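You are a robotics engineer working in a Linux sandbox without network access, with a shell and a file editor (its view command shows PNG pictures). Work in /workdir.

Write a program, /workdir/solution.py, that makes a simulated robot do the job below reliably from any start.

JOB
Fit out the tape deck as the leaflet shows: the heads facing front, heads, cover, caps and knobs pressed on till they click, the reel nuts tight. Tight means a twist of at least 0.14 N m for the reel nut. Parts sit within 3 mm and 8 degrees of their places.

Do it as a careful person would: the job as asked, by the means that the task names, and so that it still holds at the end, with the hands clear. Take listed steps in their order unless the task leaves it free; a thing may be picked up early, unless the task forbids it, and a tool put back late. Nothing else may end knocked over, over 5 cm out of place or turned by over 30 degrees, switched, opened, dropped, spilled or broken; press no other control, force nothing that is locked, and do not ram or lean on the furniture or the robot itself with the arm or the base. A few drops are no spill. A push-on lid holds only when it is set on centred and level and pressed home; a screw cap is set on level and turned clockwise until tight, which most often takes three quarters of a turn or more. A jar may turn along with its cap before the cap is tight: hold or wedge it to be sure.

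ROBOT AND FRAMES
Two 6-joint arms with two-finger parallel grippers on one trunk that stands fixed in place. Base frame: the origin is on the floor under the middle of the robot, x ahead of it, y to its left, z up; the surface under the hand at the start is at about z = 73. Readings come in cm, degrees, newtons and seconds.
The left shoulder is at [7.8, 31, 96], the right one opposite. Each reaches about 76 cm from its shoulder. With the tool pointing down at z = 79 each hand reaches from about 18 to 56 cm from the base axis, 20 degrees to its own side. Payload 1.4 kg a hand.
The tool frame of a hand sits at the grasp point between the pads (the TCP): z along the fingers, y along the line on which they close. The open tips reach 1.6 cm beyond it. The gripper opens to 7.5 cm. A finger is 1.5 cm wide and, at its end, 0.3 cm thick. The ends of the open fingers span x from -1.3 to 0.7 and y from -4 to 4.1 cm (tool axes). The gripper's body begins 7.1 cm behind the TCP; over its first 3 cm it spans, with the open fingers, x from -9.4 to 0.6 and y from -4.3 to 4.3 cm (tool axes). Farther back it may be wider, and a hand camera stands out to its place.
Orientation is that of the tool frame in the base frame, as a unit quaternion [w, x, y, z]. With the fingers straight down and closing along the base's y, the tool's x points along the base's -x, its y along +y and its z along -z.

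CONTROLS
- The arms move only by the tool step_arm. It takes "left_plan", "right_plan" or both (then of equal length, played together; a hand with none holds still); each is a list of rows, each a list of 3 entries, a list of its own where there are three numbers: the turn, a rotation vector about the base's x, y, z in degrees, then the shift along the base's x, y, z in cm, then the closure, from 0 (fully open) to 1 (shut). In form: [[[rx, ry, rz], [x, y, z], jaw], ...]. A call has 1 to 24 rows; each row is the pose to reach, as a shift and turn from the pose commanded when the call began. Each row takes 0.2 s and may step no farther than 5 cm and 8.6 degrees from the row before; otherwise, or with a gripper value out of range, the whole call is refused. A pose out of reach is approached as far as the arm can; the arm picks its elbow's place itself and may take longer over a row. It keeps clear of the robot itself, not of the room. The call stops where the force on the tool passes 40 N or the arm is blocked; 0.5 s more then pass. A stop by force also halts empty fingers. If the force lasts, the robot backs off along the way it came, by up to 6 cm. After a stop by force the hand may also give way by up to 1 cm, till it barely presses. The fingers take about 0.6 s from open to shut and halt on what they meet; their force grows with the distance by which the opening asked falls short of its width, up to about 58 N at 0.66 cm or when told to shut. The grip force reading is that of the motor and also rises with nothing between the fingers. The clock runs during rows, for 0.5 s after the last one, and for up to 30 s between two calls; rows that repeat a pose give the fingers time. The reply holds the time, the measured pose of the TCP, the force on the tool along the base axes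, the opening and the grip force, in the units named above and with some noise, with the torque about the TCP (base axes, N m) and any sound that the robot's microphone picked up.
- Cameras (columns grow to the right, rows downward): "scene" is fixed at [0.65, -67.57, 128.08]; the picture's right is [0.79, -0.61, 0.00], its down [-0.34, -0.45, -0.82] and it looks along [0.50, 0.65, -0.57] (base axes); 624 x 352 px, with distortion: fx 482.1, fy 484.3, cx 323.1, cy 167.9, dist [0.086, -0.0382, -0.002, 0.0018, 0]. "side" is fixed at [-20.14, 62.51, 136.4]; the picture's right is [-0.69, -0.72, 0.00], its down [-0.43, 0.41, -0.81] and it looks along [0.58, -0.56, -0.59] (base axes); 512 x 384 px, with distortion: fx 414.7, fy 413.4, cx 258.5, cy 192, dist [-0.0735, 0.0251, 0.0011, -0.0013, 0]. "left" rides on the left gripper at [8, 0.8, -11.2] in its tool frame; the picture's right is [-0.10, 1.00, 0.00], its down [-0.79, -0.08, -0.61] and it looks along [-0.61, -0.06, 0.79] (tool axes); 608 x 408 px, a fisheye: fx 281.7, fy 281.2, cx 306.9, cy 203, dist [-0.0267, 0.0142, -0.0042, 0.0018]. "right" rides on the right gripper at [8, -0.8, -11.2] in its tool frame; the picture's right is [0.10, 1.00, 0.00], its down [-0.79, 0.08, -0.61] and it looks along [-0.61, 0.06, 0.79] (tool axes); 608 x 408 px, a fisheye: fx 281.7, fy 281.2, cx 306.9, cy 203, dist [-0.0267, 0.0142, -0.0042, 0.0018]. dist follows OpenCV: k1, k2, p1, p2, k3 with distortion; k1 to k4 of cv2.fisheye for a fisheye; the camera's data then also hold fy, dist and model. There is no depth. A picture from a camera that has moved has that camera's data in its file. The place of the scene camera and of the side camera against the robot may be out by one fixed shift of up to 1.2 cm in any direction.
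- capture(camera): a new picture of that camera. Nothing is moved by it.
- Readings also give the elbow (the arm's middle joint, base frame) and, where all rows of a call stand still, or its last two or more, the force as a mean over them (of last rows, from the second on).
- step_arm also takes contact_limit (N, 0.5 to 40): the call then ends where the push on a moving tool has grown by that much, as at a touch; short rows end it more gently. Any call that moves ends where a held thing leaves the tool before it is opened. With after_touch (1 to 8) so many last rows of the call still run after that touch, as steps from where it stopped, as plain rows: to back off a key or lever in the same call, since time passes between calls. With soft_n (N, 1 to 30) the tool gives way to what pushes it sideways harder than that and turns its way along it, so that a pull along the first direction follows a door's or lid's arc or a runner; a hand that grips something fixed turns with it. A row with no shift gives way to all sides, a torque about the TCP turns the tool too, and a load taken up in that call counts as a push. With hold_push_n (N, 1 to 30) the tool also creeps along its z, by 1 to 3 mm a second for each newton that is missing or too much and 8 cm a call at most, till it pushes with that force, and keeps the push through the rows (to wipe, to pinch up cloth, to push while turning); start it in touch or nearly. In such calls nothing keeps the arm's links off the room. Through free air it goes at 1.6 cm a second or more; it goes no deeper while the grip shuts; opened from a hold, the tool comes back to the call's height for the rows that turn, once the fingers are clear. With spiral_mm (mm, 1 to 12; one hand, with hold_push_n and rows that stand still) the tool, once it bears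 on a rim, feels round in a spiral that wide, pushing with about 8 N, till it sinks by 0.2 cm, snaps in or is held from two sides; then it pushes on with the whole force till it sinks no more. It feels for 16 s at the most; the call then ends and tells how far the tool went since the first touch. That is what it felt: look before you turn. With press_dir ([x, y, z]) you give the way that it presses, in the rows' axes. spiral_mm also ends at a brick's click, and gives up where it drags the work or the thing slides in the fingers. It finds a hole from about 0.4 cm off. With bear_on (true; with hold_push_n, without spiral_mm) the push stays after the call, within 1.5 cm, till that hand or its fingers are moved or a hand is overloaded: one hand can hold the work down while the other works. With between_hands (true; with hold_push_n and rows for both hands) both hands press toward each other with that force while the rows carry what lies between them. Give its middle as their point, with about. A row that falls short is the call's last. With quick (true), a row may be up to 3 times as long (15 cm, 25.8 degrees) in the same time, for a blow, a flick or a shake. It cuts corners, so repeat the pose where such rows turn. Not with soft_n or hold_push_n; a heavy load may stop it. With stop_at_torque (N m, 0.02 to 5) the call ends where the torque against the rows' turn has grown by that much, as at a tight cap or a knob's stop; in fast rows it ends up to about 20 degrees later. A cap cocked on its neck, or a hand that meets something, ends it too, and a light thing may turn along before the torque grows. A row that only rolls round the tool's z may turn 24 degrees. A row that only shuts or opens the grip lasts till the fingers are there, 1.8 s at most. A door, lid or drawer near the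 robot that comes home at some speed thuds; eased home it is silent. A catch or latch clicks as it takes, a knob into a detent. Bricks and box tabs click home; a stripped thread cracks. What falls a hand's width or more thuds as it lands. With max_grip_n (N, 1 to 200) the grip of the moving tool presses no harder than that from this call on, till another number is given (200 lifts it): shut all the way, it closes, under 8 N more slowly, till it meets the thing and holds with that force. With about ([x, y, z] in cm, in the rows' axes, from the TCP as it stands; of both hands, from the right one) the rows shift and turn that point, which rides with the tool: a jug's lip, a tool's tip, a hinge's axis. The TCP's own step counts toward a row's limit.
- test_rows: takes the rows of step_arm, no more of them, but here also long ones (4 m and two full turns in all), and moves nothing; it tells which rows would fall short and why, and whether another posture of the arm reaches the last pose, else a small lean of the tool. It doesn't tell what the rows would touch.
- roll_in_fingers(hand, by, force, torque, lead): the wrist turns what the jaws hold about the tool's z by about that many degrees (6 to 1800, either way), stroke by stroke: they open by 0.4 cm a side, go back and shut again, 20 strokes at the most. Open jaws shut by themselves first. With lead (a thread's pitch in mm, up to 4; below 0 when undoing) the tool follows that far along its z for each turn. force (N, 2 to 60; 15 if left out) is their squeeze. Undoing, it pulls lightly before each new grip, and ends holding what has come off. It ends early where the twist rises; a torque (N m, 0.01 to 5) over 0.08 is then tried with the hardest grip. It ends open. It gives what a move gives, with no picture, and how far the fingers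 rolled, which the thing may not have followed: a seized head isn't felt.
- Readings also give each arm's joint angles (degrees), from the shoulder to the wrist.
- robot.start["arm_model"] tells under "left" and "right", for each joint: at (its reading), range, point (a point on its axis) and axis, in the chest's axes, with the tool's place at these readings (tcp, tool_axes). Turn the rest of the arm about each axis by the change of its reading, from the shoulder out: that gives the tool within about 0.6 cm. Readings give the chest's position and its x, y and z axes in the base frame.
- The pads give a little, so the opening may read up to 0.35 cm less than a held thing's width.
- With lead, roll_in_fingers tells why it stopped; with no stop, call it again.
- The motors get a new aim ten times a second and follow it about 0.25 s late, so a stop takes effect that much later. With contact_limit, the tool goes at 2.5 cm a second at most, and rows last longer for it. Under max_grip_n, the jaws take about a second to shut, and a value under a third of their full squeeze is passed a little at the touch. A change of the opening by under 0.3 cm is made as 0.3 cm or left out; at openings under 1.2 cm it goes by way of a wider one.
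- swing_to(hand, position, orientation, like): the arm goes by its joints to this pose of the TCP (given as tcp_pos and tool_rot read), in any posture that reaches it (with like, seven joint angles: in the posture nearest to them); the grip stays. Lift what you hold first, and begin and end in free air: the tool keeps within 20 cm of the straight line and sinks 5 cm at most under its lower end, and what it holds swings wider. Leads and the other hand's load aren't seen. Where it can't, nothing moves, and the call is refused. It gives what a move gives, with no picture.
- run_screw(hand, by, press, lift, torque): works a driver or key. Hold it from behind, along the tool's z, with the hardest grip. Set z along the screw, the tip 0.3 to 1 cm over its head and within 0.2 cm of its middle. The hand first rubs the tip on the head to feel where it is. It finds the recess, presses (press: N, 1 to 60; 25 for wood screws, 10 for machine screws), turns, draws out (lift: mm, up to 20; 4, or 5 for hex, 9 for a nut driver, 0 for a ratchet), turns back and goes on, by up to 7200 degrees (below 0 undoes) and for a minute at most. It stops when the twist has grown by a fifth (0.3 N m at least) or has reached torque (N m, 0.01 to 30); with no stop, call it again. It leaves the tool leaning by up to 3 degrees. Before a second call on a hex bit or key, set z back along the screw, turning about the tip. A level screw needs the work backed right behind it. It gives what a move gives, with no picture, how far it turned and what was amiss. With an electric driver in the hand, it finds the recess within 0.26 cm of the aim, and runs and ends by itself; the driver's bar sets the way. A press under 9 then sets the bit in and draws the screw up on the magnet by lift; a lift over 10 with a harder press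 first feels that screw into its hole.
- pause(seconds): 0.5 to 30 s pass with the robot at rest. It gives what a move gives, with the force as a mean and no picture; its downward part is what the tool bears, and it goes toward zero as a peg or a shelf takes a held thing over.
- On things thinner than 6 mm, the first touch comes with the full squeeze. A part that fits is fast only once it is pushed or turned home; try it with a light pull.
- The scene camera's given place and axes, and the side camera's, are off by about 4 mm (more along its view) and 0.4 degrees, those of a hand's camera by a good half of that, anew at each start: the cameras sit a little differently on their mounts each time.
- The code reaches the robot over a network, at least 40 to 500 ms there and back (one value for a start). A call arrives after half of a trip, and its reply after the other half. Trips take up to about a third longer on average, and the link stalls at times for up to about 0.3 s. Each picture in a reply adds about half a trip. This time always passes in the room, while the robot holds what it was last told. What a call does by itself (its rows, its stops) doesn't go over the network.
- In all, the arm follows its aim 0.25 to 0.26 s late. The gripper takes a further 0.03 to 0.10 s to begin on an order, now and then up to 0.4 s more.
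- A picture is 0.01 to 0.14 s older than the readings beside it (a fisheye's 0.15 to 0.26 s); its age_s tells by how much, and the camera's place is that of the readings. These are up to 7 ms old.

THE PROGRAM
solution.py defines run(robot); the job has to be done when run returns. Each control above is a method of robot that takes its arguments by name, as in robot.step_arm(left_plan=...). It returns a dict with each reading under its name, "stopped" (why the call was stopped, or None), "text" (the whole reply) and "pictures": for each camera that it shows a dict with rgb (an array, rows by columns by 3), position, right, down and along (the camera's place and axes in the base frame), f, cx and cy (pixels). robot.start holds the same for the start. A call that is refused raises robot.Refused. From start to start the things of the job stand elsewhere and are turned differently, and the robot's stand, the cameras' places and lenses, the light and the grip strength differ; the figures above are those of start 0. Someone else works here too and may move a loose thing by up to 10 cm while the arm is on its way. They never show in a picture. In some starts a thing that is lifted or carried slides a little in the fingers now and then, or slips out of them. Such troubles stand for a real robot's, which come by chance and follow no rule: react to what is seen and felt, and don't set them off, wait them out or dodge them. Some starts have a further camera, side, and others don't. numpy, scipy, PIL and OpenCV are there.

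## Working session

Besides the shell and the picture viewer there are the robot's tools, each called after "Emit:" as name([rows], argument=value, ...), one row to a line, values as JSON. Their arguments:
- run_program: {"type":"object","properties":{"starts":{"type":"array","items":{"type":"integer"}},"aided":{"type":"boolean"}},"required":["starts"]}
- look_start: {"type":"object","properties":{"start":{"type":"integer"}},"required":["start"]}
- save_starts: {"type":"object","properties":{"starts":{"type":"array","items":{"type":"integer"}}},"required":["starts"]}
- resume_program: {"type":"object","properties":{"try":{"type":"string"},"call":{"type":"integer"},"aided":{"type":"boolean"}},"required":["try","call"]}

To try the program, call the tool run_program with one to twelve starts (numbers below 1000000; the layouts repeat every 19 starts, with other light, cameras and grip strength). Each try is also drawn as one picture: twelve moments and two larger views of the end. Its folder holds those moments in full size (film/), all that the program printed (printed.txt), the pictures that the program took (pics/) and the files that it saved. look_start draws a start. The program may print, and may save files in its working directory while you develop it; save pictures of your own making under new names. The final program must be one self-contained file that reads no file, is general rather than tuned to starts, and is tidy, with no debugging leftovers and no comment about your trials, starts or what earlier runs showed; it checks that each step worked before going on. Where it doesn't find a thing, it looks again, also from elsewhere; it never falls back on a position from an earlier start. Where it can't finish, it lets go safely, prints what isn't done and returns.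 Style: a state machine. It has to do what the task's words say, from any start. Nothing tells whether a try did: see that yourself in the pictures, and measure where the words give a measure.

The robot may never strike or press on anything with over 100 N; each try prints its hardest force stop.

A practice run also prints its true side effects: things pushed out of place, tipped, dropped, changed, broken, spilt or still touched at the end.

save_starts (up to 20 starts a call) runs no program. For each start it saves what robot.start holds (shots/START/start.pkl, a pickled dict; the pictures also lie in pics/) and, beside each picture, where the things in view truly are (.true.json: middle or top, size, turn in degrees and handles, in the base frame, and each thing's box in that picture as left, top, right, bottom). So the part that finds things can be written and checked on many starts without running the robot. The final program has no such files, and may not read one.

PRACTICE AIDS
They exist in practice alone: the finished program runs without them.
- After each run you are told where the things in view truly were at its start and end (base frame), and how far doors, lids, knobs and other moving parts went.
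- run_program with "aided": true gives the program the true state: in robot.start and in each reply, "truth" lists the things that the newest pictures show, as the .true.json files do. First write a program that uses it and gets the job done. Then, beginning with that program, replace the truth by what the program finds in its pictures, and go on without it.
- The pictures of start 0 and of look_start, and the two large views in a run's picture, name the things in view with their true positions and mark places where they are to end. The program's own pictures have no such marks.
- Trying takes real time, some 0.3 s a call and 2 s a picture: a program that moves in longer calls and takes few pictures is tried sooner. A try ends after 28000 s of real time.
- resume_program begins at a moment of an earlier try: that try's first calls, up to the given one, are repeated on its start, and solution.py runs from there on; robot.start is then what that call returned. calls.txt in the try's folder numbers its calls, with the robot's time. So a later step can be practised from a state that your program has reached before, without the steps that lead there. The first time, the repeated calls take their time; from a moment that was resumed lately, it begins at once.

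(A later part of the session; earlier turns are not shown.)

```bash
cd /workdir; ls; wc -l src/*; cat src/j_job.py
```

```text
dev
pics
runs
shots
solution.py
src
start0
v
    98 src/a_geometry.py
   104 src/b_shapes.py
    72 src/c_kinematics.py
   214 src/d_pictures.py
   203 src/e_scene.py
   257 src/f_calibration.py
   190 src/g_arm.py
   248 src/h_finding.py
   419 src/i_planning.py
   686 src/j_job.py
  2491 total


# ---------------------------------------------------------------------------------------------- the job

CLUTTER = Thing('clutter', Shape(blocks=[(*TABLE_X, *TABLE_Y, 0, 4.5)], step=50), np.eye(4))
SURVEY_PLACES = [(8, -17), (26, -11), (42, -11), (41, 5), (25, 6)]  # for the right half of the table
BEARING_POSES = [((37, 14, 103), -15, 5), ((50, 10, 100), -20, 15), ((31, 20, 100), -25, 5), ((44, 4, 102), -30, 10)]  # for the left arm
THREAD_START, PITCH = 0.78, 0.125  # of a reel nut, above its seat
TIGHTENING = [(20, 0.25), (30, 0.35)]  # grip (N) and torque (N m) to run a nut down, and to make sure of it
NUT_OPENING, STROKE_STEP = 4.4, 7.9  # cm; degrees from row to row
STEEP, FLAT = 22, 69  # degrees from the vertical; a steeper view doesn't tell a height, a flatter one not a distance
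MOST_ASKEW = 14  # degrees by which a part may turn in the fingers before it is taken anew
MOST_STATES, MOST_SECONDS, MOST_SETBACKS = 600, 2700, 9


class Trouble(Exception):
    """A step went wrong."""


class Slipped(Trouble):
    """The part has left the fingers."""


class Hopeless(Trouble):
    """There is no use in trying again."""


class State(enum.Enum):
    """Each state is a method of Job, which returns the next."""
    ORIENT = 'orient'
    FIND = 'find'
    CHOOSE = 'choose'
    PLAN = 'plan'
    DRAG = 'drag'
    PICK = 'pick'
    PUT_DOWN = 'put_down'
    ENTER = 'enter'
    PRESS = 'press'
    RELEASE = 'release'
    CHECK = 'check'
    PUSH_HOME = 'push_home'
    TIGHTEN = 'tighten'
    RECOVER = 'recover'
    FINISH = 'finish'


def slant_of(arm, tool, place):
    """How far from the vertical the hand's own camera would look at a place."""
    return angle_between(apply(tool, arm.calibration.mount[:3, 3]) - place, EZ)


class Job:
    def __init__(self, robot):
        self.robot, self.bench = robot, Bench()
        self.bench.arms = [Arm(robot, side, self.bench) for side in ('left', 'right')]
        self.steps, self.seated = leaflet(), []
        self.hints, self.searches, self.full_reel = [], 0, None
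        self.seat = self.part = self.leg = self.pull = self.watcher = self.trouble = None
        self.grip = None  # the pose of the held part in the tool's frame
        self.shunned, self.setbacks, self.tries, self.tight = [], 0, 0, False
        self.state = State.ORIENT

    def run(self):
        for _ in range(MOST_STATES):
            note('==', self.state.name, self.seat and self.seat.name, 't', max(a.reply['time'] for a in self.bench.arms))  # dev
            if self.state is State.FINISH or max(arm.reply['time'] for arm in self.bench.arms) > MOST_SECONDS:
                break
            try:
                self.state = getattr(self, self.state.value)()
            except (Trouble, self.robot.Refused) as trouble:
                note('!! TROUBLE', repr(trouble))  # dev
                self.trouble, self.state = trouble, State.RECOVER
                self.setbacks += 1
                if self.setbacks > MOST_SETBACKS or isinstance(trouble, Hopeless):
                    break
        self.finish()

    # ------------------------------------------------------------------------------------------ moving and looking

    @property
    def arm(self):
        return self.leg.arm

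    def loose(self, kind):
        return [p for p in self.bench.parts if p.kind is kind and p not in self.seated]

    def others(self):
        return [t for t in self.bench.things if t is not self.part]

    def held(self):
        return [] if self.grip is None else [Thing(self.part.name, self.part.shape, self.arm.tool @ self.grip)]

    def travel(self, arm, tool):
        """Takes an arm to a pose through free air, with the other one parked unless it holds the part."""
        for other in self.bench.arms:
            if other is not arm and not (self.grip is not None and other is self.arm):
                self.park(other)
        self.swing(arm, tool)

    def swing(self, arm, tool):
        loaded = self.grip is not None and arm is self.arm
        if not loaded and arm.opening > (1 - arm.closure) * FULL_OPENING + 1:
            arm.play([np.zeros(6)])
        for _ in range(3):
            way = way_to(arm, tool, Thing('load', self.part.shape, self.grip) if loaded else None)
            if way is None:
                raise Trouble(f'the {arm.side} arm has no clear way')
            arm.parked = False
            arrived = arm.swing(way)
            note('   swing', arm.side, len(way), arrived, arm.reply['stopped'], apply(arm.tool, TIP) - apply(tool, TIP))  # dev
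            if loaded:
                self.feel_grip()
            if arrived or arm.miss(tool, TIP) < 1.5:
                return
            if not arm.stretched:
                break
        raise Trouble(f'the {arm.side} arm was stopped on its way')

    def park(self, arm):
        if not arm.parked:
            self.swing(arm, arm.calibration.base() @ pose((27, 38 * arm.hand_side, 97), hand_axes(0, 0)))
            arm.parked = True
        if arm is self.watcher:
            self.watcher = None

    def shift(self, arm, way, **options):
        tool = arm.tool
        return arm.move(*[pose(step) @ tool for step in way], **options)

    def view_of(self, place, distance, unlike=(), slant=20):
        """A list with a view of a place by the nearer of the arms that can get one; empty if neither can."""
        for arm in sorted(self.bench.arms, key=lambda a: length(a.foot - place) + 8 * a.parked):
            tool = viewpoint(arm, place, distance, [view.eye for view in unlike], slant=slant)
            if tool is not None:
                arm.set_opening(FULL_OPENING)
                self.travel(arm, tool)
                return [arm.look()]
        return []

    def two_views(self, place, distance):
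        views = self.view_of(place, distance)
        return views + self.view_of(place, distance, views)

    def feel_grip(self):
        if self.arm.opening < 0.9 * self.leg.grasp.width - 0.45:
            raise Slipped(f'the {self.part.name} slipped out of the fingers')

    def lose(self, part, place):
        """Forgets where a part is, and notes where to look for it first."""
        stand = stand_under(part)
        self.bench.parts = [t for t in self.bench.parts if t is not part and not (stand and t.shape is stand.shape and overlap(t, stand) > 0.3)]
        self.hints.append(np.r_[np.clip(place[:2], (-44, -15), (44, 14)), floor_heights(place, self.bench.deck) + 1])

    # ------------------------------------------------------------------------------------------ finding

    def orient(self):
        """Each arm finds the deck, and so itself."""
        for arm in self.bench.arms:
            arm.calibration.restart(np.eye(4))
            arm.move(pose((27, 38 * arm.hand_side, 97), hand_axes(0, 0)))
            arm.parked = True
        for arm in self.bench.arms:
            for place, direction, tilt in BEARING_POSES:
                arm.calibration.restart(np.eye(4))
                arm.move(pose(np.multiply(place, (1, arm.hand_side, 1)), hand_axes(direction * arm.hand_side, tilt)))
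                if arm.find_bearings():
                    break
            else:
                print('The tape deck was not found.')
                return State.FINISH
            arm.look()
            if arm is self.bench.arms[0]:
                arm.move(arm.calibration.base() @ pose((27, 38 * arm.hand_side, 97), hand_axes(0, 0)))
            else:
                arm.parked = False
        return State.FIND

    def missing(self):
        return [kind for kind in KINDS if kind is not HOLDERS and lacking(kind, self.bench.parts) > 0]

    def find(self):
        """Looks for the parts that aren't known: where they were lost, then all over the table, then again from elsewhere."""
        self.bench.unseen, views, self.searches = [CLUTTER], [], self.searches + 1
        while self.hints:
            views += self.two_views(self.hints.pop(), 25)
        self.identify(views)
        for again in range(2):
            for side in (1, -1):
                if self.missing():
                    places = [np.array([side * x, y, 1.0]) for x, y in SURVEY_PLACES] + [np.array([side * 8, 0, 6.0])] * bool(self.leg)
                    views += [v for place in places for v in self.view_of(place, 24, views if again else ())]
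                    self.identify(views if self.leg or side < 0 else [])
        self.bench.unseen = []
        return State.CHOOSE

    def identify(self, views):
        """Finds the missing parts in some views, with a closer look at those that don't show plainly."""
        if not views:
            return
        survey = Survey([view for view in views if view.trusted], self.bench.things)
        doubtful = [part for kinds in LOOK_ALIKES for part in survey.find(kinds)]
        note('   found', [(p.name, p.centre, p.sight, round(angle_between(p.pose[:3, 2], EZ))) for p in survey.things if p not in self.bench.things and p.sight])  # dev
        note('   doubtful', [(p.name, p.centre, p.sight, round(angle_between(p.pose[:3, 2], EZ))) for p in doubtful])  # dev
        self.bench.parts, self.bench.unseen, unsure = survey.things[1:], [], []
        for part in surest(doubtful):
            outdone = sum(p.kind is part.kind and p.sight > part.sight + 0.12 for p in unsure) >= lacking(part.kind, self.bench.parts)
            if part.kind is not HOLDERS and not outdone and not clashes(part, self.bench.things) and sum(p.kind is part.kind for p in unsure) < 3:
                close = self.two_views(part.centre, 17)
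                views += close
                alike = next(kinds for kinds in LOOK_ALIKES if part.kind in kinds)
                part = surest(fit_at(kind, part.centre, close, self.bench.things) for kind in alike)[0]
                note('   closer', part.name, part.sight, part.centre, angle_between(part.pose[:3, 2], EZ))  # dev
                unsure += [] if self.admit(part, part.kind.plain) else [part]
        for part in surest(unsure):
            self.admit(part, (0.72 if self.searches < 2 else 0.6) * part.kind.plain)
        for head in [p for p in self.bench.parts if p.kind in HEADS and not self.leg and not stand_under(p)]:
            around = apply(pose((*head.centre[:2], 0.5)), circle(3.0, 0, 1.5)[:, :3])
            holder = surest(fit_at(HOLDERS, place, views, self.bench.things) for place in around if not head.centre[2] > PLATE_Z)
            note('   holder', [(h.centre, h.sight) for h in holder[:1]])  # dev
            self.bench.parts += [h for h in holder[:1] if h.sight > 0.65 and not clashes(h, [t for t in self.bench.parts if t is not head])]
        if len(self.loose(REELS)) == 2 and self.full_reel not in self.bench.parts:
            note('   tape', [(r.centre, tape_on(r, views)) for r in self.loose(REELS)])  # dev
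            self.full_reel = max(self.loose(REELS), key=lambda reel: tape_on(reel, views))

    def admit(self, part, least_sight):
        """Takes a part as known if it shows well enough and there is room for it."""
        admitted = part.sight > least_sight and lacking(part.kind, self.bench.parts) > 0 and not clashes(part, self.bench.things)
        self.bench.parts += filter(None, (part, stand_under(part))) if admitted else []
        return admitted

    def choose(self):
        """Takes the next seat in the leaflet's order, and the part for it."""
        open_seats = next(filter(None, ([seat for seat in step if not seat.done] for step in self.steps)), None)
        if not open_seats:
            return State.FINISH
        # A head that has fallen over needs the hand to lie low beside its slot, so it goes in before its neighbours.
        seat = min(open_seats, key=lambda s: not (s.kind in HEADS and any(p.pose[2, 2] < 0.9 for p in self.loose(s.kind))))
        if seat is not self.seat:
            self.seat, self.shunned, self.setbacks, self.tries, self.tight = seat, [], 0, 0, False
        seats, parts = [s for s in open_seats if s.kind is seat.kind], self.loose(seat.kind)
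        if len(parts) < len(seats):
            self.count_try(2, 'was not found')
            return State.FIND
        order = min(itertools.permutations(parts), key=lambda o: sum(length(p.centre - s.pose(self.bench)[:3, 3]) ** 2 for p, s in zip(o, seats)))
        self.part = self.full_reel if len(seats) == 2 and self.full_reel in parts else order[seats.index(seat)]
        return State.PLAN

    def plan(self):
        goal = self.seat.site(self.bench)
        self.pull = pull_for(self.bench, self.part, goal) if self.part.kind is REEL_TABLES and self.tries < 2 else None
        if self.pull is not None:
            return State.DRAG
        legs = plan(self.bench, self.part, site_of(self.part), goal, self.shunned)
        if not legs:
            self.lose(self.part, self.part.centre)
            raise Trouble(f'no way was found to take the {self.part.name}')
        self.leg = legs[0]
        return State.PICK

    # ------------------------------------------------------------------------------------------ taking and putting down

    def confirm(self, views):
        """Updates the part's pose from views, and tells whether it and the parts around are still there."""
        at, seen = track(self.part, views, self.others())
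        note('   track', at[:3, 3] - self.part.pose[:3, 3], np.degrees(difference(at, self.part.pose)[3:]), seen)  # dev
        gone = [p for p in self.bench.parts if p.kind not in (None, HOLDERS) and p not in self.seated and p is not self.part
                and self.searches < 8 and views and views[0].placed and is_gone(p, views[0], self.bench.things)]
        if seen < 0.5 * self.part.kind.plain:
            gone.append(self.part)
        else:
            self.part.pose = at
        for part in gone:
            note('   GONE', part.name, part.centre)  # dev
            self.lose(part, part.centre)
        return not gone

    def still_there(self, arm):
        """Like confirm, with a look from where an arm is unless that is too flat."""
        flat = slant_of(arm, arm.tool, self.part.centre) > FLAT
        return self.confirm(self.view_of(self.part.centre, 18 + self.part.shape.radius) if flat else [arm.look()])

    def drag(self):
        """Draws a reel table out from beside a reel, with a corner of the shut fingers in its bore."""
        part, before, self.tries = self.part, self.part.centre, self.tries + 1
        arm = min(self.bench.arms, key=lambda a: length(a.foot - before))
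        tool = self.hover_over(arm, apply(part.pose, part.shape.high[2] * EZ), self.pull)
        if not self.confirm([arm.look()]):
            return State.FIND
        tool = pose((part.centre - before) * (1, 1, 0)) @ tool
< truncated lines 311-459 >
...          shifts = grid(*[spread(-0.6, 0.6, 0.06)] * 2, (0,)).reshape(-1, 3)
            best = shifts[np.argmax(support(shape, at, [view], things, shifts, 1.0) - 0.1 * length(shifts))]
            freedom = freedom_of(np.diag([0.2, 0.2, 0.02 if resting else 0.15]), np.diag([1.5, 1.5, 0.0 if self.part.kind.round else 0.5]))
            at = refine(shape, pose(best) @ at, [view], freedom, things, expected=at)
            note('   held', resting, apply(at, self.nose) - apply(believed, self.nose), np.degrees(difference(at, believed)[3:]), support(shape, at, [view], things))  # dev
            if support(shape, at, [view], things)[0] > 0.15:
                self.grip = inverse(tool) @ (pose(EZ * (believed[2, 3] - at[2, 3])) @ at if self.watcher else at)

    def enter(self):
        """Gets the part onto its post or into its slot, looking where it has come to rest after each miss."""
        arm, seat = self.arm, self.seat
        self.travel(arm, self.goal(seat.entry + 1.2))
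        arm.sounds = ''
        for attempt in range(10):
            if not self.watcher and (attempt == 3 or attempt == 0 and slant_of(arm, arm.tool, seat.pose(self.bench)[:3, 3]) > FLAT):
                self.post_watcher()
            self.fit_grip(arm.look(self.held()), 0.04, 0.08, 1.0)
            if self.watcher:
                self.sight_held()
            if self.askew() and self.part.kind is not REELS:
                raise Trouble(f'the {self.part.name} has turned in the fingers')
            around = 0.11 * (attempt > 3) * turn(EZ, 140 * attempt) @ EX
            entered = self.sweep(around, attempt) if self.part.shape is HEAD else self.peck(around)
            self.feel_grip()
            if entered:
                return State.PRESS
            self.sight_held(resting=True)
            arm.move(self.goal(seat.entry + 1.0), steady=True)
        self.shunned.append(self.leg.end.tool)
        raise Trouble(f'the {self.part.name} would not go into its place')

    def peck(self, offset):
        """Lowers the part onto its post, rubbing it round a little if it stays on top, and tells whether it went on."""
        arm, entry = self.arm, self.seat.entry
        holes = apply(self.grip, [self.nose + x * EX for x in ((-6, 6) if self.part.kind is COVERS else (0,))])
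        arm.move(self.goal(entry + 0.7, offset), pace=0.4)
        for height in (0.4, 0.3, 0.25, 0.25):
            if not arm.move(self.goal(entry + height, offset)):
                return False
            note('   hover', self.over_seat(), np.degrees(difference(arm.tool, self.goal(0))[3:]))  # dev
            if length((apply(arm.tool, holes) - apply(self.goal(0, offset), holes))[:, :2]).max() < 0.07:
                break
        arm.move(self.goal(entry - 0.8, offset), pace=0.15)
        note('   peck', self.over_seat(), entry, arm.felt('ft_force'), arm.sounds)  # dev
        if self.over_seat()[2] > entry - 0.4:
            rub = [self.goal(entry - 0.5, offset + (0.18 + 0.012 * k) * turn(EZ, 45 * k) @ EX) for k in range(20)]
            arm.move(*rub, self.goal(entry - 0.8, offset), self.goal(entry - 0.8, offset), steady=True)
            note('   rubbed', self.over_seat(), entry, arm.felt('ft_force'), arm.sounds)  # dev
        return self.over_seat()[2] < entry - 0.4 and length(self.over_seat()[:2]) < 0.5

    def sweep(self, offset, attempt):
        """Draws a head's blade, one corner down, over its slot till that corner is caught, then rights it and presses.

        It tells whether the blade went in.
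        """
        arm, entry = self.arm, self.seat.entry
        pointing = self.leg.end.tool[:3, 2] @ self.bench.deck.pose[:3, :3]
        x, y = np.where(abs(pointing[:2]) > 0.1, -np.sign(pointing[:2]), (-1) ** attempt)
        way, lean = np.array([x, y, 0]), np.array([-7 * y, 3.5 * x, 0])
        start = self.goal(entry + 0.4, offset - 0.28 * way, lean)
        arm.move(start, pace=0.5)
        arm.settle(start, 0.1, 2, apply(self.grip, self.nose))
        note('   start', self.over_seat())  # dev
        arm.move(self.goal(entry - 0.25, offset - 0.28 * way, lean), self.goal(entry - 0.35, offset + 0.55 * way, lean), pace=0.07)
        note('   swept', self.over_seat(), arm.felt('ft_force'))  # dev
        righted = self.goal(entry - 0.3, offset)
        arm.move(self.goal(entry - 0.6, offset + 0.3 * way), self.pressing(righted, 9), pace=0.2, steady=True)
        note('   righted', self.over_seat(), np.degrees(difference(arm.tool, self.goal(0))[3:]), arm.felt('ft_force'), arm.sounds)  # dev
        if 'snap' not in arm.sounds and self.over_seat()[2] > entry - 0.45:
            arm.move(self.pressing(righted, 16), pace=0.15, steady=True)
            note('   pressed', self.over_seat(), np.degrees(difference(arm.tool, self.goal(0))[3:]), arm.felt('ft_force'), arm.sounds)  # dev
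        if 'snap' in arm.sounds or self.over_seat()[2] > entry - 0.35:
            return 'snap' in arm.sounds
        view = arm.look(self.held(), loaded=True)
        self.fit_grip(view, 0.04, 0.08)
        note('   seen at', self.over_seat(view), view.placed)  # dev
        return view.placed and self.over_seat(view)[2] < entry - 0.17 and length(self.over_seat(view)[:2]) < 0.25 and not self.askew()

    def pressing(self, tool, force):
        return self.arm.pressing(tool, apply(tool @ self.grip, self.nose), -force * EZ)

    def press(self):
        """Lowers the part to its seat and, if it is one that clicks, presses till it does."""
        arm, seat = self.arm, self.seat
        lowest = THREAD_START - 0.25 if seat.kind is NUTS else self.leg.end.pose[2, 3] - seat.pose(self.bench)[2, 3] if seat.kind is REELS else -0.05
        if 'snap' not in arm.sounds and self.part.shape is not HEAD:
            arm.move(self.goal(lowest), pace=0.25, steady=True)
            note('   lowered', self.over_seat(), arm.felt('ft_force'), arm.sounds)  # dev
        for force in (14, 22, 30) if seat.clicks else ():
            if 'snap' not in arm.sounds:
                arm.move(self.pressing(self.goal(0), force), pace=0.15, steady=True)
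                note('   press', force, self.over_seat(), np.degrees(difference(arm.tool, self.goal(0))[3:]), arm.felt('ft_force'), arm.sounds, arm.reply['stopped'])  # dev
        if self.part.shape is HEAD and 'snap' not in arm.sounds:
            arm.move(self.goal(seat.entry + 1.2), pace=0.4, steady=True)
            self.count_try(4, 'would not click')
            return State.ENTER
        if seat.clicks and not arm.reply['stopped']:
            arm.move(self.goal(0), pace=0.4, steady=True)
        return State.RELEASE

    def release(self):
        self.let_go(self.leg.end)
        return State.CHECK

    def count_try(self, most, complaint):
        self.tries += 1
        if self.tries > most:
            raise Hopeless(f'the {self.seat.name} {complaint}')

    def height_over_seat(self, most):
        """How high above its seat the part is, or None if it isn't there. If not there or higher than a most, it is looked at twice."""
        part, place, things, views = self.part, self.seat.pose(self.bench)[:3, 3], self.others(), []
        for again in (False, True):
            from_here = not again and STEEP < slant_of(self.arm, self.arm.tool, place + part.shape.high[2] * EZ) < FLAT
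            views += [self.arm.look()] if from_here else self.view_of(place, 18 + part.shape.radius, views, 40)
            seat, shifts = self.seat.pose(self.bench), np.outer(spread(-0.1, self.seat.entry + 0.2, 0.05), EZ)
            at = pose(shifts[np.argmax(support(part.shape, seat, views, things, shifts, 0.7))]) @ seat
            part.pose = refine(part.shape, at, views, freedom_of(np.diag([0.02, 0.02, 0.3]), np.diag([1.5, 1.5, 0.0])), things)
            height, seen = part.pose[2, 3] - seat[2, 3], sight(part.kind, part.pose, views, things) > 0.45 * part.kind.plain
            note('   height', part.pose[:3, 3] - seat[:3, 3], np.degrees(difference(part.pose, seat)[3:]), sight(part.kind, part.pose, views, things))  # dev
            if seen and height < most:
                break
        return height if seen else None

    def check(self):
        """Sees whether the part has stayed in its place and is all the way down."""
        seat = self.seat
        running = seat.kind is NUTS and not self.tight
        height = self.height_over_seat(THREAD_START + 0.2 if running else 0.19)
        if height is None or height > seat.entry - 0.15:
            self.lose(self.part, seat.pose(self.bench)[:3, 3])
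            raise Trouble(f'the {self.part.name} has not stayed in its place')
        if running or height > 0.19 or seat.clicks and 'snap' not in self.arm.sounds:
            return State.TIGHTEN if seat.kind is NUTS else State.PUSH_HOME
        return self.accept()

    def accept(self):
        self.part.pose, self.seat.done = self.seat.pose(self.bench), True
        self.seated.append(self.part)
        return State.CHOOSE

    def hover_over(self, arm, point, pull=0 * EX):
        """Brings the shut fingers over a point of the part's top, and returns the tool's pose that touches it."""
        tool = touch_pose(arm, self.part, point, pull)
        if tool is None:
            raise Trouble(f'the top of the {self.part.name} is out of reach')
        arm.open_to(0, max_grip_n=10)
        self.travel(arm, pose(RISE * EZ) @ tool)
        return tool

    def push_home(self):
        """Pushes with the shut fingers on a part that is in its place but not all the way down."""
        arm, part = self.arm, self.part
        self.count_try(4, 'would not go all the way down')
        beside_post = 0 if self.seat.clicks else min(0.75 * part.shape.high[0], 1.2)
        point = part.pose[:3, 3] + part.shape.high[2] * EZ + beside_post * unit((arm.foot - part.centre) * (1, 1, 0))
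        tool, travel = self.hover_over(arm, point), part.pose[2, 3] - self.seat.pose(self.bench)[2, 3]
        arm.look()
        arm.move(pose(0.4 * EZ) @ tool, pace=0.4)
        arm.move(pose(-travel * EZ) @ tool, arm.pressing(pose(-travel * EZ) @ tool, point, -(18 + 3 * self.tries if self.seat.clicks else 6) * EZ), pace=0.15)
        note('   pushed', apply(arm.tool, LOWEST_CORNERS[0]) - point, arm.felt('ft_force'), arm.sounds)  # dev
        arm.move(pose(RISE * EZ) @ tool, pace=0.4, steady=True)
        arm.open_to(FULL_OPENING)
        return State.CHECK

    # ------------------------------------------------------------------------------------------ the nuts

    def stroke(self):
        """Tool poses along the longest clockwise turn that the hand can make about the nut where it is seated."""
        arm, axis = self.arm, self.seat.pose(self.bench)[:3, 3]
        things, arcs = obstacles(arm, self.part), []
        directions = heading(axis - arm.foot) - STROKE_STEP * np.arange(-20, 21)
        for tilt in range(0, 51, 10):
            tools = np.array([pose(axis + 1.1 * EZ, hand_axes(d, tilt)) @ pose(-np.array(BITES[tilt > 20][0])) for d in directions])
            costs = np.maximum(strain(arm, tools), strain(arm, pose(2 * EZ) @ tools))
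            fine = [cost < 2.0 and clearance(arm_balls(arm, q, NUT_OPENING), things) > 0.2 for cost, q in zip(costs, arm.calibration.joints(tools)[0])]
            arcs += [[tools[k] for k in run] for ok, run in itertools.groupby(range(len(tools)), fine.__getitem__) if ok]
        arc = max(arcs, key=lambda tools: min(len(tools), MOST_ROWS), default=[])
        if len(arc) < 4:
            raise Hopeless(f'the {self.seat.name} cannot be turned')
        return np.array(arc[max(0, (len(arc) - MOST_ROWS) // 2):][:MOST_ROWS])

    def tighten(self):
        """Turns the nut with the fingers, stroke by stroke, for some turns or till it has twice stopped the hand."""
        self.count_try(9, 'would not get tight')
        arm, arc, begin, stops, turned = self.arm, self.stroke(), 0, 0, 0.0
        height = self.part.pose[2, 3] - self.seat.pose(self.bench)[2, 3]

        def at(step):
            return pose(max(0.0, height - PITCH * turned / 360) * EZ) @ arc[step]

        arm.set_opening(NUT_OPENING)
        self.travel(arm, pose(2 * EZ) @ at(0))
        arm.move(at(0), pace=0.3)
        arm.settle(at(0), 0.15, 2)
        while True:
            steps = range(begin + 1, min(len(arc), begin + 9) if stops else len(arc))
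            grip, torque = TIGHTENING[stops]
            arm.set_opening(0)
            arm.move(*map(at, steps), pace=0.55 if stops else 1.06, steady=True, wait=True, max_grip_n=grip, stop_at_torque=torque)
            reached = int(np.argmax(arc[:, :3, 1] @ arm.tool[:3, 1]))
            note('   turned', (reached - begin) * STROKE_STEP, len(steps) * STROKE_STEP, arm.opening, arm.felt('wrist_torque'), arm.felt('ft_force'), apply(arm.tool, TIP) - apply(at(reached), TIP), arm.reply['stopped'], arm.sounds)  # dev
            gripped = 2.4 < arm.opening < 3.2
            stops = stops + 1 if gripped and 'torque' in (arm.reply['stopped'] or '') else 0
            turned += STROKE_STEP * max(reached - begin, 3)
            if stops == 2 or turned > 3.3 * 360 or not gripped:
                break
            begin = max(0, reached - 6) if stops else 0
            arm.set_opening(NUT_OPENING)
            arm.move(*map(at, range(reached, begin - 1, -1)[reached > 0:]), pace=1.06, steady=not arm.reply['stopped'], wait=True)
        self.tight = stops == 2
        arm.open_to(NUT_OPENING)
        self.shift(arm, [RISE * EZ], pace=0.5)
        return State.CHECK

    # ------------------------------------------------------------------------------------------ setbacks and the end

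    def recover(self):
        """Gets the hand clear, puts back what it holds, and starts the seat over."""
        if self.grip is not None:
            self.shift(self.arm, [2 * EZ], pace=0.4)
            if isinstance(self.trouble, Slipped):
                self.lose(self.part, (self.arm.tool @ self.grip)[:3, 3])
                self.grip = None
            else:
                return State.ENTER if self.part.kind is REELS else self.put_down(self.leg.start)
        for arm in self.bench.arms:
            if not arm.parked:
                self.shift(arm, [2 * EZ], pace=0.5)
        return State.FIND

    def finish(self):
        """Lets go, takes the hands clear and tells what isn't done."""
        actions = [lambda: self.grip is not None and self.put_down(self.leg.start)]
        actions += [functools.partial(self.park, arm) for arm in self.bench.arms if self.bench.deck]
        for action in actions:
            try:
                action()
            except (Trouble, self.robot.Refused) as trouble:
                self.trouble = trouble
        undone = [seat.name for step in self.steps for seat in step if not seat.done]
        if undone:
            print(f'Not done: {", ".join(undone)}.', f'The last trouble: {self.trouble}.' if self.trouble else '')
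        else:
            print('The tape deck is fitted out.')


def run(robot):
    Job(robot).run()
```

```bash
cd /workdir; sed -n 305,465p src/j_job.py
```

```text
        self.travel(arm, part.pose @ inverse(planned) @ above)
        view = arm.look()
        if not low and not self.confirm([view]):
            return State.FIND
        motion = part.pose @ inverse(planned)
        if length(difference(part.pose, planned) * (1, 1, 1, 3, 3, 3)) > 0.5:
            return State.PLAN
        tool, at = motion @ stop.tool, motion @ stop.pose
        way = [pose(step) @ tool for step in [*stop.empty_way[-2::-1], 0.45 * stop.empty_way[0]]]
        arm.move(*way, pace=0.5)
        arm.settle(way[-1], 0.2, 1)
        arm.move(tool, pace=0.25)
        note('   down', apply(arm.tool, TIP) - apply(tool, TIP), arm.felt('ft_force'), arm.reply['stopped'])  # dev
        if arm.miss(tool, TIP) < 0.6:
            arm.settle(tool, 0.15, 2)
        if arm.miss(tool, TIP) < 0.4:
            grip = inverse(arm.tool) @ at
            arm.open_to(0, max_grip_n=10 if part.kind is REELS else self.squeeze())
            note('   shut', arm.opening, grasp.width, apply(arm.tool, TIP) - apply(tool, TIP))  # dev
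            if -0.25 - 0.08 * grasp.width < arm.opening - grasp.width < (0.6 if part.kind is REELS else 0.2):
                return self.lift(grip)
        self.shunned.append(stop.tool)
        arm.open_to(stop.opening)
        self.shift(arm, stop.empty_way, pace=0.5)
        self.lose(part, part.centre)
        raise Trouble(f'the fingers did not get hold of the {part.name}')

    def squeeze(self):
        return 200 if self.part.shape in (HEAD, REEL) else 40 if self.seat.clicks else 25

    def lift(self, grip):
        """Takes the part up, with its pose in the fingers as they have centred and squared it."""
        arm, part, nominal = self.arm, self.part, inverse(self.leg.grasp.tool)
        grip = moved(grip, spin=rotation_vector(align(grip[:3, :3] @ self.leg.grasp.tool[:3, 1], EY)), about=apply(grip, part.shape.centre))
        self.grip = pose(EY * (apply(nominal, part.shape.centre) - apply(grip, part.shape.centre))) @ grip
        self.bench.parts.remove(part)
        self.watcher = None
        if part.kind is not REELS:
            self.fit_grip(arm.picture(), 0.15, 0.03)
        self.shift(arm, self.leg.start.loaded_way, pace=0.4, max_grip_n=self.squeeze())
        self.feel_grip()
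        return State.ENTER if self.leg.end.site.seat else State.PUT_DOWN

    def fit_grip(self, view, level, upright, slide=0.0):
        """Fits the part's pose in the fingers to the hand's own view, given how far it may be off level, upright and sliding down."""
        shape, own, down = self.part.shape, view.in_hand(), unit(-view.tool[2, :3] * (1, 0, 1))
        ahead, things = cross(EY, down), [Thing(t.name, t.shape, inverse(view.tool) @ t.pose) for t in self.others()]

        def best_shift(grip, level, rise, step):
            shifts = grid(spread(-level, level, step), spread(-rise, slide, step)).reshape(-1, 2) @ (ahead, down)
            scores = support(shape, grip, [own], things, shifts, 0.7) - 0.05 * length(shifts)
            return scores.max(), grip, shifts[np.argmax(scores)]

        score, grip, shift = best_shift(self.grip, level, 0, 0.05)
        if score < 0.27 and shape is not REEL:
            pitched = [moved(grip, spin=pitch * DEGREE * EY, about=apply(grip, shape.centre)) for pitch in range(-70, 71, 7)]
            score, grip, shift = max((1.5 * score + 0.05, grip, shift), *[best_shift(at, 0.4, 0.4, 0.1) for at in pitched], key=first)
            note('   pitched', score, np.degrees(difference(grip, self.grip)[4]), shift)  # dev
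        leaning = self.leg.start.pose[2, :3].max() < 0.995
        freedom = freedom_of([level * ahead, upright * down, 0.02 * EY], [(3 if leaning else 1) * EY])
        grip = refine(shape, pose(shift) @ grip, [own], freedom, things, expected=pose(shift - (shift @ ahead).clip(-level, level) * ahead) @ grip)
        note('   grip', (grip[:3, 3] - self.grip[:3, 3]) @ np.array([ahead, EY, down]).T, np.degrees(difference(grip, self.grip)[4]), support(shape, grip, [own], things))  # dev
        self.grip = grip

    def askew(self):
        """Whether the part has turned too far in the fingers."""
        return angle_between(self.grip[:3, 2], self.leg.grasp.tool[2, :3]) > MOST_ASKEW

    def holding_at(self, at):
        """The tool's pose that has the held part at a pose or, where the hand has to keep the planned axes, at least its nose."""
        tool = at @ inverse(self.grip)
        if self.part.kind is REELS or self.askew() or not np.isfinite(strain(self.arm, tool)[0]):
            axes = (at @ self.leg.grasp.tool)[:3, :3]
            return pose(apply(at, self.nose) - axes @ apply(self.grip, self.nose), axes)
        return tool

    def let_go(self, stop):
        arm = self.arm
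        self.part.pose, self.grip, self.watcher = arm.tool @ self.grip, None, None
        self.bench.parts.append(self.part)
        arm.open_to(stop.opening)
        self.shift(arm, stop.empty_way, pace=0.4)

    def put_down(self, stop=None):
        """Sets the part down to take it anew."""
        arm, stop = self.arm, stop or self.leg.end
        self.travel(arm, self.holding_at(pose(stop.loaded_way[-1]) @ stop.pose))
        self.fit_grip(arm.look(self.held()), 0.04, 0.08, 1.0)
        arm.move(self.holding_at(pose(0.3 * stop.loaded_way[0]) @ stop.pose), pace=0.5)
        arm.move(self.holding_at(pose(-0.12 * EZ) @ stop.pose), pace=0.2)
        self.feel_grip()
        self.let_go(stop)
        self.part.pose = stop.pose
        return State.PLAN if self.still_there(arm) else State.FIND

    # ------------------------------------------------------------------------------------------ fitting

    @property
    def nose(self):
        """The point of the part that goes first onto its post or into its slot."""
        return self.part.shape.low[2] * EZ

    def goal(self, height, offset=(0, 0, 0), lean=(0, 0, 0)):
        """The tool's pose with the part's nose so high over its seat, shifted and leaning (degrees) in the deck's axes."""
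        seat = self.seat.pose(self.bench)
        at = pose(apply(seat, self.nose) - self.leg.end.pose[:3, :3] @ self.nose, self.leg.end.pose[:3, :3] if self.part.kind.round else seat[:3, :3])
        return self.holding_at(moved(at, seat[:3, :3] @ offset + height * EZ, seat[:3, :3] @ np.radians(lean), apply(seat, self.nose)))

    def over_seat(self, view=None):
        """Where the held part's nose is from its seated place, in the deck's axes, as the arm reads or as a view of its own shows."""
        return apply(inverse(self.seat.pose(self.bench)) @ (view or self.arm).tool @ self.grip, self.nose) - self.nose

    def post_watcher(self):
        """Brings the other hand's camera to where it sees the held part from above."""
        other = next(arm for arm in self.bench.arms if arm is not self.arm)
        place = apply(self.arm.tool @ self.grip, self.part.shape.high[2] * EZ) + 0.1 * EZ
        tool = viewpoint(other, place, 19 + 0.5 * self.part.shape.radius, screens=[Thing('hand', hand_at(self.arm.opening, True), self.arm.tool)])
        if tool is not None:
            other.set_opening(FULL_OPENING)
            self.travel(other, tool)
            self.watcher = other
        note('   watcher', tool is not None)  # dev

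    def sight_held(self, resting=False):
        """Learns from a picture where the held part is over the deck. If it rests on top of its post or slot, its height is known."""
        arm, shape = self.arm, self.part.shape
        hand = [Thing('hand', hand_at(arm.opening, True), arm.tool)] * bool(self.watcher)
        view = (self.watcher or arm).look(self.held() + hand, loaded=resting and not self.watcher)
        if view.placed:
            tool, things = arm.tool if self.watcher else view.tool, self.others() + hand
            at = believed = tool @ self.grip
            if resting:
                at = pose(EZ * (apply(self.seat.pose(self.bench), self.nose)[2] + self.seat.entry - apply(at, self.nose)[2])) @ at
            shifts = grid(*[spread(-0.6, 0.6, 0.06)] * 2, (0,)).reshape(-1, 3)
            best = shifts[np.argmax(support(shape, at, [view], things, shifts, 1.0) - 0.1 * length(shifts))]
            freedom = freedom_of(np.diag([0.2, 0.2, 0.02 if resting else 0.15]), np.diag([1.5, 1.5, 0.0 if self.part.kind.round else 0.5]))
            at = refine(shape, pose(best) @ at, [view], freedom, things, expected=at)
            note('   held', resting, apply(at, self.nose) - apply(believed, self.nose), np.degrees(difference(at, believed)[3:]), support(shape, at, [view], things))  # dev
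            if support(shape, at, [view], things)[0] > 0.15:
                self.grip = inverse(tool) @ (pose(EZ * (believed[2, 3] - at[2, 3])) @ at if self.watcher else at)

    def enter(self):
        """Gets the part onto its post or into its slot, looking where it has come to rest after each miss."""
        arm, seat = self.arm, self.seat
        self.travel(arm, self.goal(seat.entry + 1.2))
        arm.sounds = ''
        for attempt in range(10):
            if not self.watcher and (attempt == 3 or attempt == 0 and slant_of(arm, arm.tool, seat.pose(self.bench)[:3, 3]) > FLAT):
                self.post_watcher()
            self.fit_grip(arm.look(self.held()), 0.04, 0.08, 1.0)
            if self.watcher:
                self.sight_held()
            if self.askew() and self.part.kind is not REELS:
                raise Trouble(f'the {self.part.name} has turned in the fingers')
            around = 0.11 * (attempt > 3) * turn(EZ, 140 * attempt) @ EX
            entered = self.sweep(around, attempt) if self.part.shape is HEAD else self.peck(around)
            self.feel_grip()
            if entered:
                return State.PRESS
            self.sight_held(resting=True)
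            arm.move(self.goal(seat.entry + 1.0), steady=True)
```

```bash
cd /workdir; cat src/g_arm.py; cat dev/hd.sh dev/lg.sh; ls runs | tail -20
```

```text
# ---------------------------------------------------------------------------------------------- the arms

ROW_SHIFT, ROW_TURN, JOINT_STEP, MOST_ROWS = 4.6, 8.0, 12.0, 24
JOINT_STIFFNESS = np.array([300, 300, 300, 48, 48, 20])  # N m per radian


def rows_for(way):
    return max(length(way[:3]) / ROW_SHIFT, length(way[3:]) / DEGREE / ROW_TURN)


def camera_pose(picture):
    return pose(picture['position'], square_axes([picture['right'], picture['down'], picture['along']]))


def hand_axes(direction, tilt):
    """The tool's axes with the fingers closing level and pointing down, but tilted toward a heading."""
    return turn(EZ, direction) @ turn(EY, -tilt) @ np.diag([-1.0, 1.0, -1.0])


class Arm:
    """One arm with its camera. It takes and gives true poses in the world."""

    def __init__(self, robot, side, bench):
        start = robot.start
        self.robot, self.side, self.bench = robot, side, bench
        self.closure, self.hand_side = 0.0, 1 if side == 'left' else -1
        self.sounds, self.parked = '', False
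        self.note(start)
        self.aim = self.reading
        kinematics = Kinematics(start['arm_model'][side], pose(start['chest position'], square_axes(start['chest axes'])))
        self.calibration = Calibration(kinematics, inverse(self.reading) @ camera_pose(start['pictures'][side]))

    def note(self, reply):
        w, x, y, z = reply[f'{self.side}_tool_rot']
        self.reading = pose(reply[f'{self.side}_tcp_pos'], Rotation.from_quat([x, y, z, w]).as_matrix())
        self.opening, self.reply = reply[f'{self.side}_gripper_width'], reply
        self.sounds += str(reply.get('heard') or '')

    @property
    def tool(self):
        return self.calibration.tool(self.reading)

    @property
    def foot(self):
        return apply(self.calibration.base(), self.calibration.kinematics.points[0])

    @property
    def stretched(self):
        """Whether the elbow is so straight that the joints' friction may read as a collision."""
        return self.calibration.kinematics.solve(self.reading)[0][0, 2] < 35 * DEGREE

    def felt(self, name):
        """The force or the torque on the tool in the world's axes."""
        return self.calibration.base()[:3, :3] @ self.reply[f'{self.side}_{name}']

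    def pressing(self, tool, point, force):
        """The pose to aim at so that the soft joints push with a force (N) at a point while the tool stays at a pose."""
        _, points, axes = self.calibration.frames(self.calibration.joints(tool)[0][0])
        levers = cross(axes, point - points)
        give = levers @ force / 100 / JOINT_STIFFNESS
        return moved(tool, give @ levers, give @ axes, point)

    def play(self, rows, **options):
        """Plays rows of shifts and rotation vectors (radians) in the base frame."""
        plan = [[np.degrees(row[3:]).round(3).tolist(), row[:3].round(3).tolist(), float(self.closure)] for row in rows]
        self.note(self.robot.step_arm(**{f'{self.side}_plan': plan}, **options))
        return self.reply

    def follow(self, path, origin, **options):
        """Plays a path of readings, in as few calls as may be, as rows that count from an origin."""
        while path:
            rows = np.array([difference(p, origin) for p in path[:MOST_ROWS]])
            jumps = np.nonzero(length(np.diff(rows[:, 3:], axis=0)) > 8.5 * DEGREE)[0]
            count = jumps[0] + 1 if len(jumps) else len(rows)
            reply = self.play(rows[:count], **options)
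            if reply['stopped'] or 'out of reach' in reply['text']:
                self.aim = self.reading
                return False
            self.aim = origin = path[count - 1]
            path = path[count:]
        return True

    def move(self, *tools, pace=1.0, steady=False, wait=False, **options):
        """Moves in straight lines through true poses, if wanted after waiting for the fingers.

        The rows count from where the arm reads, which makes up for its lag; if steady, from where it last aimed.
        """
        path = [self.aim if steady else self.reading]
        for reading in map(self.calibration.reading, tools):
            way, last = difference(reading, path[-1]), path[-1]
            count = math.ceil(max(rows_for(way), 0.01) / pace)
            path += [moved(last, *np.split(way * (k + 1) / count, 2)) for k in range(count)]
        return self.follow(path[not wait:], path[0], **options)

    def swing(self, way):
        """Moves through sets of joint angles with each joint turning evenly between them, so that none meets its end."""
        kinematics = self.calibration.kinematics
        corners = [kinematics.solve(self.reading)[0][0], *way]
        path = []
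        for a, b in zip(corners, corners[1:]):
            fine = [kinematics.forward(a + (b - a) * f)[0] for f in np.linspace(0, 1, 17)]
            least = abs(b - a).max() / 16 / (JOINT_STEP * DEGREE) + 1e-6
            cost = np.cumsum([0] + [max(least, rows_for(difference(q, p))) for p, q in itertools.pairwise(fine)])
            shares = np.interp(np.linspace(0, cost[-1], math.ceil(cost[-1] * 1.03) + 1)[1:], cost, np.linspace(0, 1, 17))
            path += [kinematics.forward(a + (b - a) * f)[0] for f in shares]
        return self.follow(path + path[-1:], self.reading)

    def miss(self, tool, points):
        """How far the worst of some points in the tool's frame is from where a pose of the tool would have it."""
        return np.max(length(apply(self.tool, points) - apply(tool, points)))

    def settle(self, tool, tolerance, tries, points=TIP):
        """Corrects what the soft joints leave over."""
        for _ in range(tries):
            if self.miss(tool, points) > tolerance:
                self.move(tool)

    def set_opening(self, opening):
        """Sets the opening that the fingers take with the next move."""
        self.closure = float(np.clip(1 - opening / FULL_OPENING, 0, 1))

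    def open_to(self, opening, **options):
        self.set_opening(opening)
        self.play([np.zeros(6)], **options)

    def picture(self):
        """A view from where the camera is believed to be."""
        tool = self.tool
        time.sleep(0.2)  # a picture is a little older than the call that takes it
        return View(self.robot.capture(camera=self.side)['pictures'][self.side], tool @ self.calibration.mount, tool, hand_at(self.opening))

    def look(self, more=(), loaded=False):
        """A view, put in its place by the marks on mat and deck if it shows enough of them past the things and some more.

        An arm that presses on something bends, so nothing is learnt about it then.
        """
        bench, calibration = self.bench, self.calibration
        doubt = calibration.doubt(self.reading) + loaded * 4 * calibration.SCATTER
        for _ in range(2):
            view = self.picture()
            fix = locate_surely(view, doubt, bench.things + list(more), bench.deck.pose, bench.deck_doubt)
            view.placed, view.trusted = fix.sound(), fix.sound() or fix.on_mat[1] + fix.on_deck[1] < 60
            if view.trusted:
                break
        note('   look', self.side, view.placed, fix.on_mat, fix.on_deck, difference(fix.camera @ inverse(calibration.mount) @ pose(TIP), view.tool @ pose(TIP))[:3])  # dev
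        if view.placed:
            view.camera, view.tool = fix.camera, fix.camera @ inverse(calibration.mount)
            bench.deck.pose, bench.deck_doubt = fix.deck, fix.deck_doubt + DECK_DRIFT
            if not loaded:
                calibration.learn(self.reading, fix.camera, fix.information)
        balance(view, bench.things + list(more))
        return view

    def find_bearings(self):
        """Finds the camera's mount, the deck and, for the first arm, the mat, from where the open hand is."""
        bench, calibration = self.bench, self.calibration
        calibration.restart(np.eye(4))
        view = self.picture()
        mount, share = fit_mount(view, calibration.mount, self.opening)
        if share > 0.7:
            calibration.mount, view.camera = mount, view.tool @ mount
        fix = find_deck(view, calibration.doubt(self.reading))
        if fix is None:
            return False
        if bench.deck is None:
            view.camera, view.tool = fix.camera, fix.camera @ inverse(calibration.mount)
            bench.deck = Thing('deck', DECK, inverse(find_mat(view, fix.deck)) @ fix.deck)
        stand = bench.deck.pose @ inverse(fix.deck)
        turned = np.kron(np.eye(2), stand[:3, :3])
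        calibration.restart(stand)
        calibration.learn(self.reading, stand @ fix.camera, turned @ fix.information @ turned.T)
        return True


DECK_DRIFT = np.diag([0.02, 0.02, 0.03 * DEGREE]) ** 2


class Bench:
    """What is known of the things on the table."""

    def __init__(self):
        self.deck, self.deck_doubt = None, np.diag([0.2, 0.2, 0.5 * DEGREE]) ** 2
        self.parts, self.arms = [], []
        self.unseen = []  # where there may be things that aren't known yet

    @property
    def things(self):
        return [self.deck] + self.parts
#!/bin/bash
# hd.sh run [from] [to]: head attempts, one a line
awk -v a=${2:-0} -v b=${3:-99999} '$1>=a && $1<=b' /workdir/runs/$1/log.txt | grep -E "== ENTER .* head |^ *[0-9]+ +(start|swept|righted|pressed|seen at|held True) " | sed 's/  */ /g; s/== ENTER//' | awk '/head/{printf "\n%s %s:", $2,$3; next} /start/{printf "\n %s", $1} {$1=""; printf "%s", $0}' | sed -E 's/righted (\[[^]]*\]) \[[^]]*\]/R \1/; s/pressed (\[[^]]*\]) \[[^]]*\]/P \1/; s/start //; s/swept/S/; s/seen at/V/; s/ True//g; s/held (\[[^]]*\]) \[[^]]*\] \[[^]]*\].*/H \1/' | grep -v '^$'; echo
#!/bin/bash
# lg.sh run [from] [to] : compact log
awk -v a=${2:-0} -v b=${3:-99999} '$1>=a && $1<=b' /workdir/runs/$1/log.txt | grep -v -E " swing [a-z]+ [0-9] True None| look [a-z]+ True|== (CHOOSE|PLAN|PRESS|RELEASE|CHECK|ENTER)" | sed 's/  */ /g' | cut -c1-${W:-230}
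blind11
blind12
blind13
blind15
blind16
blind17
blind18
blind2
blind3
blind4
blind5
blind7
blind8
blind9
fake0
fake0.out
fake1
fake1.out
fake7
fake7.out
```

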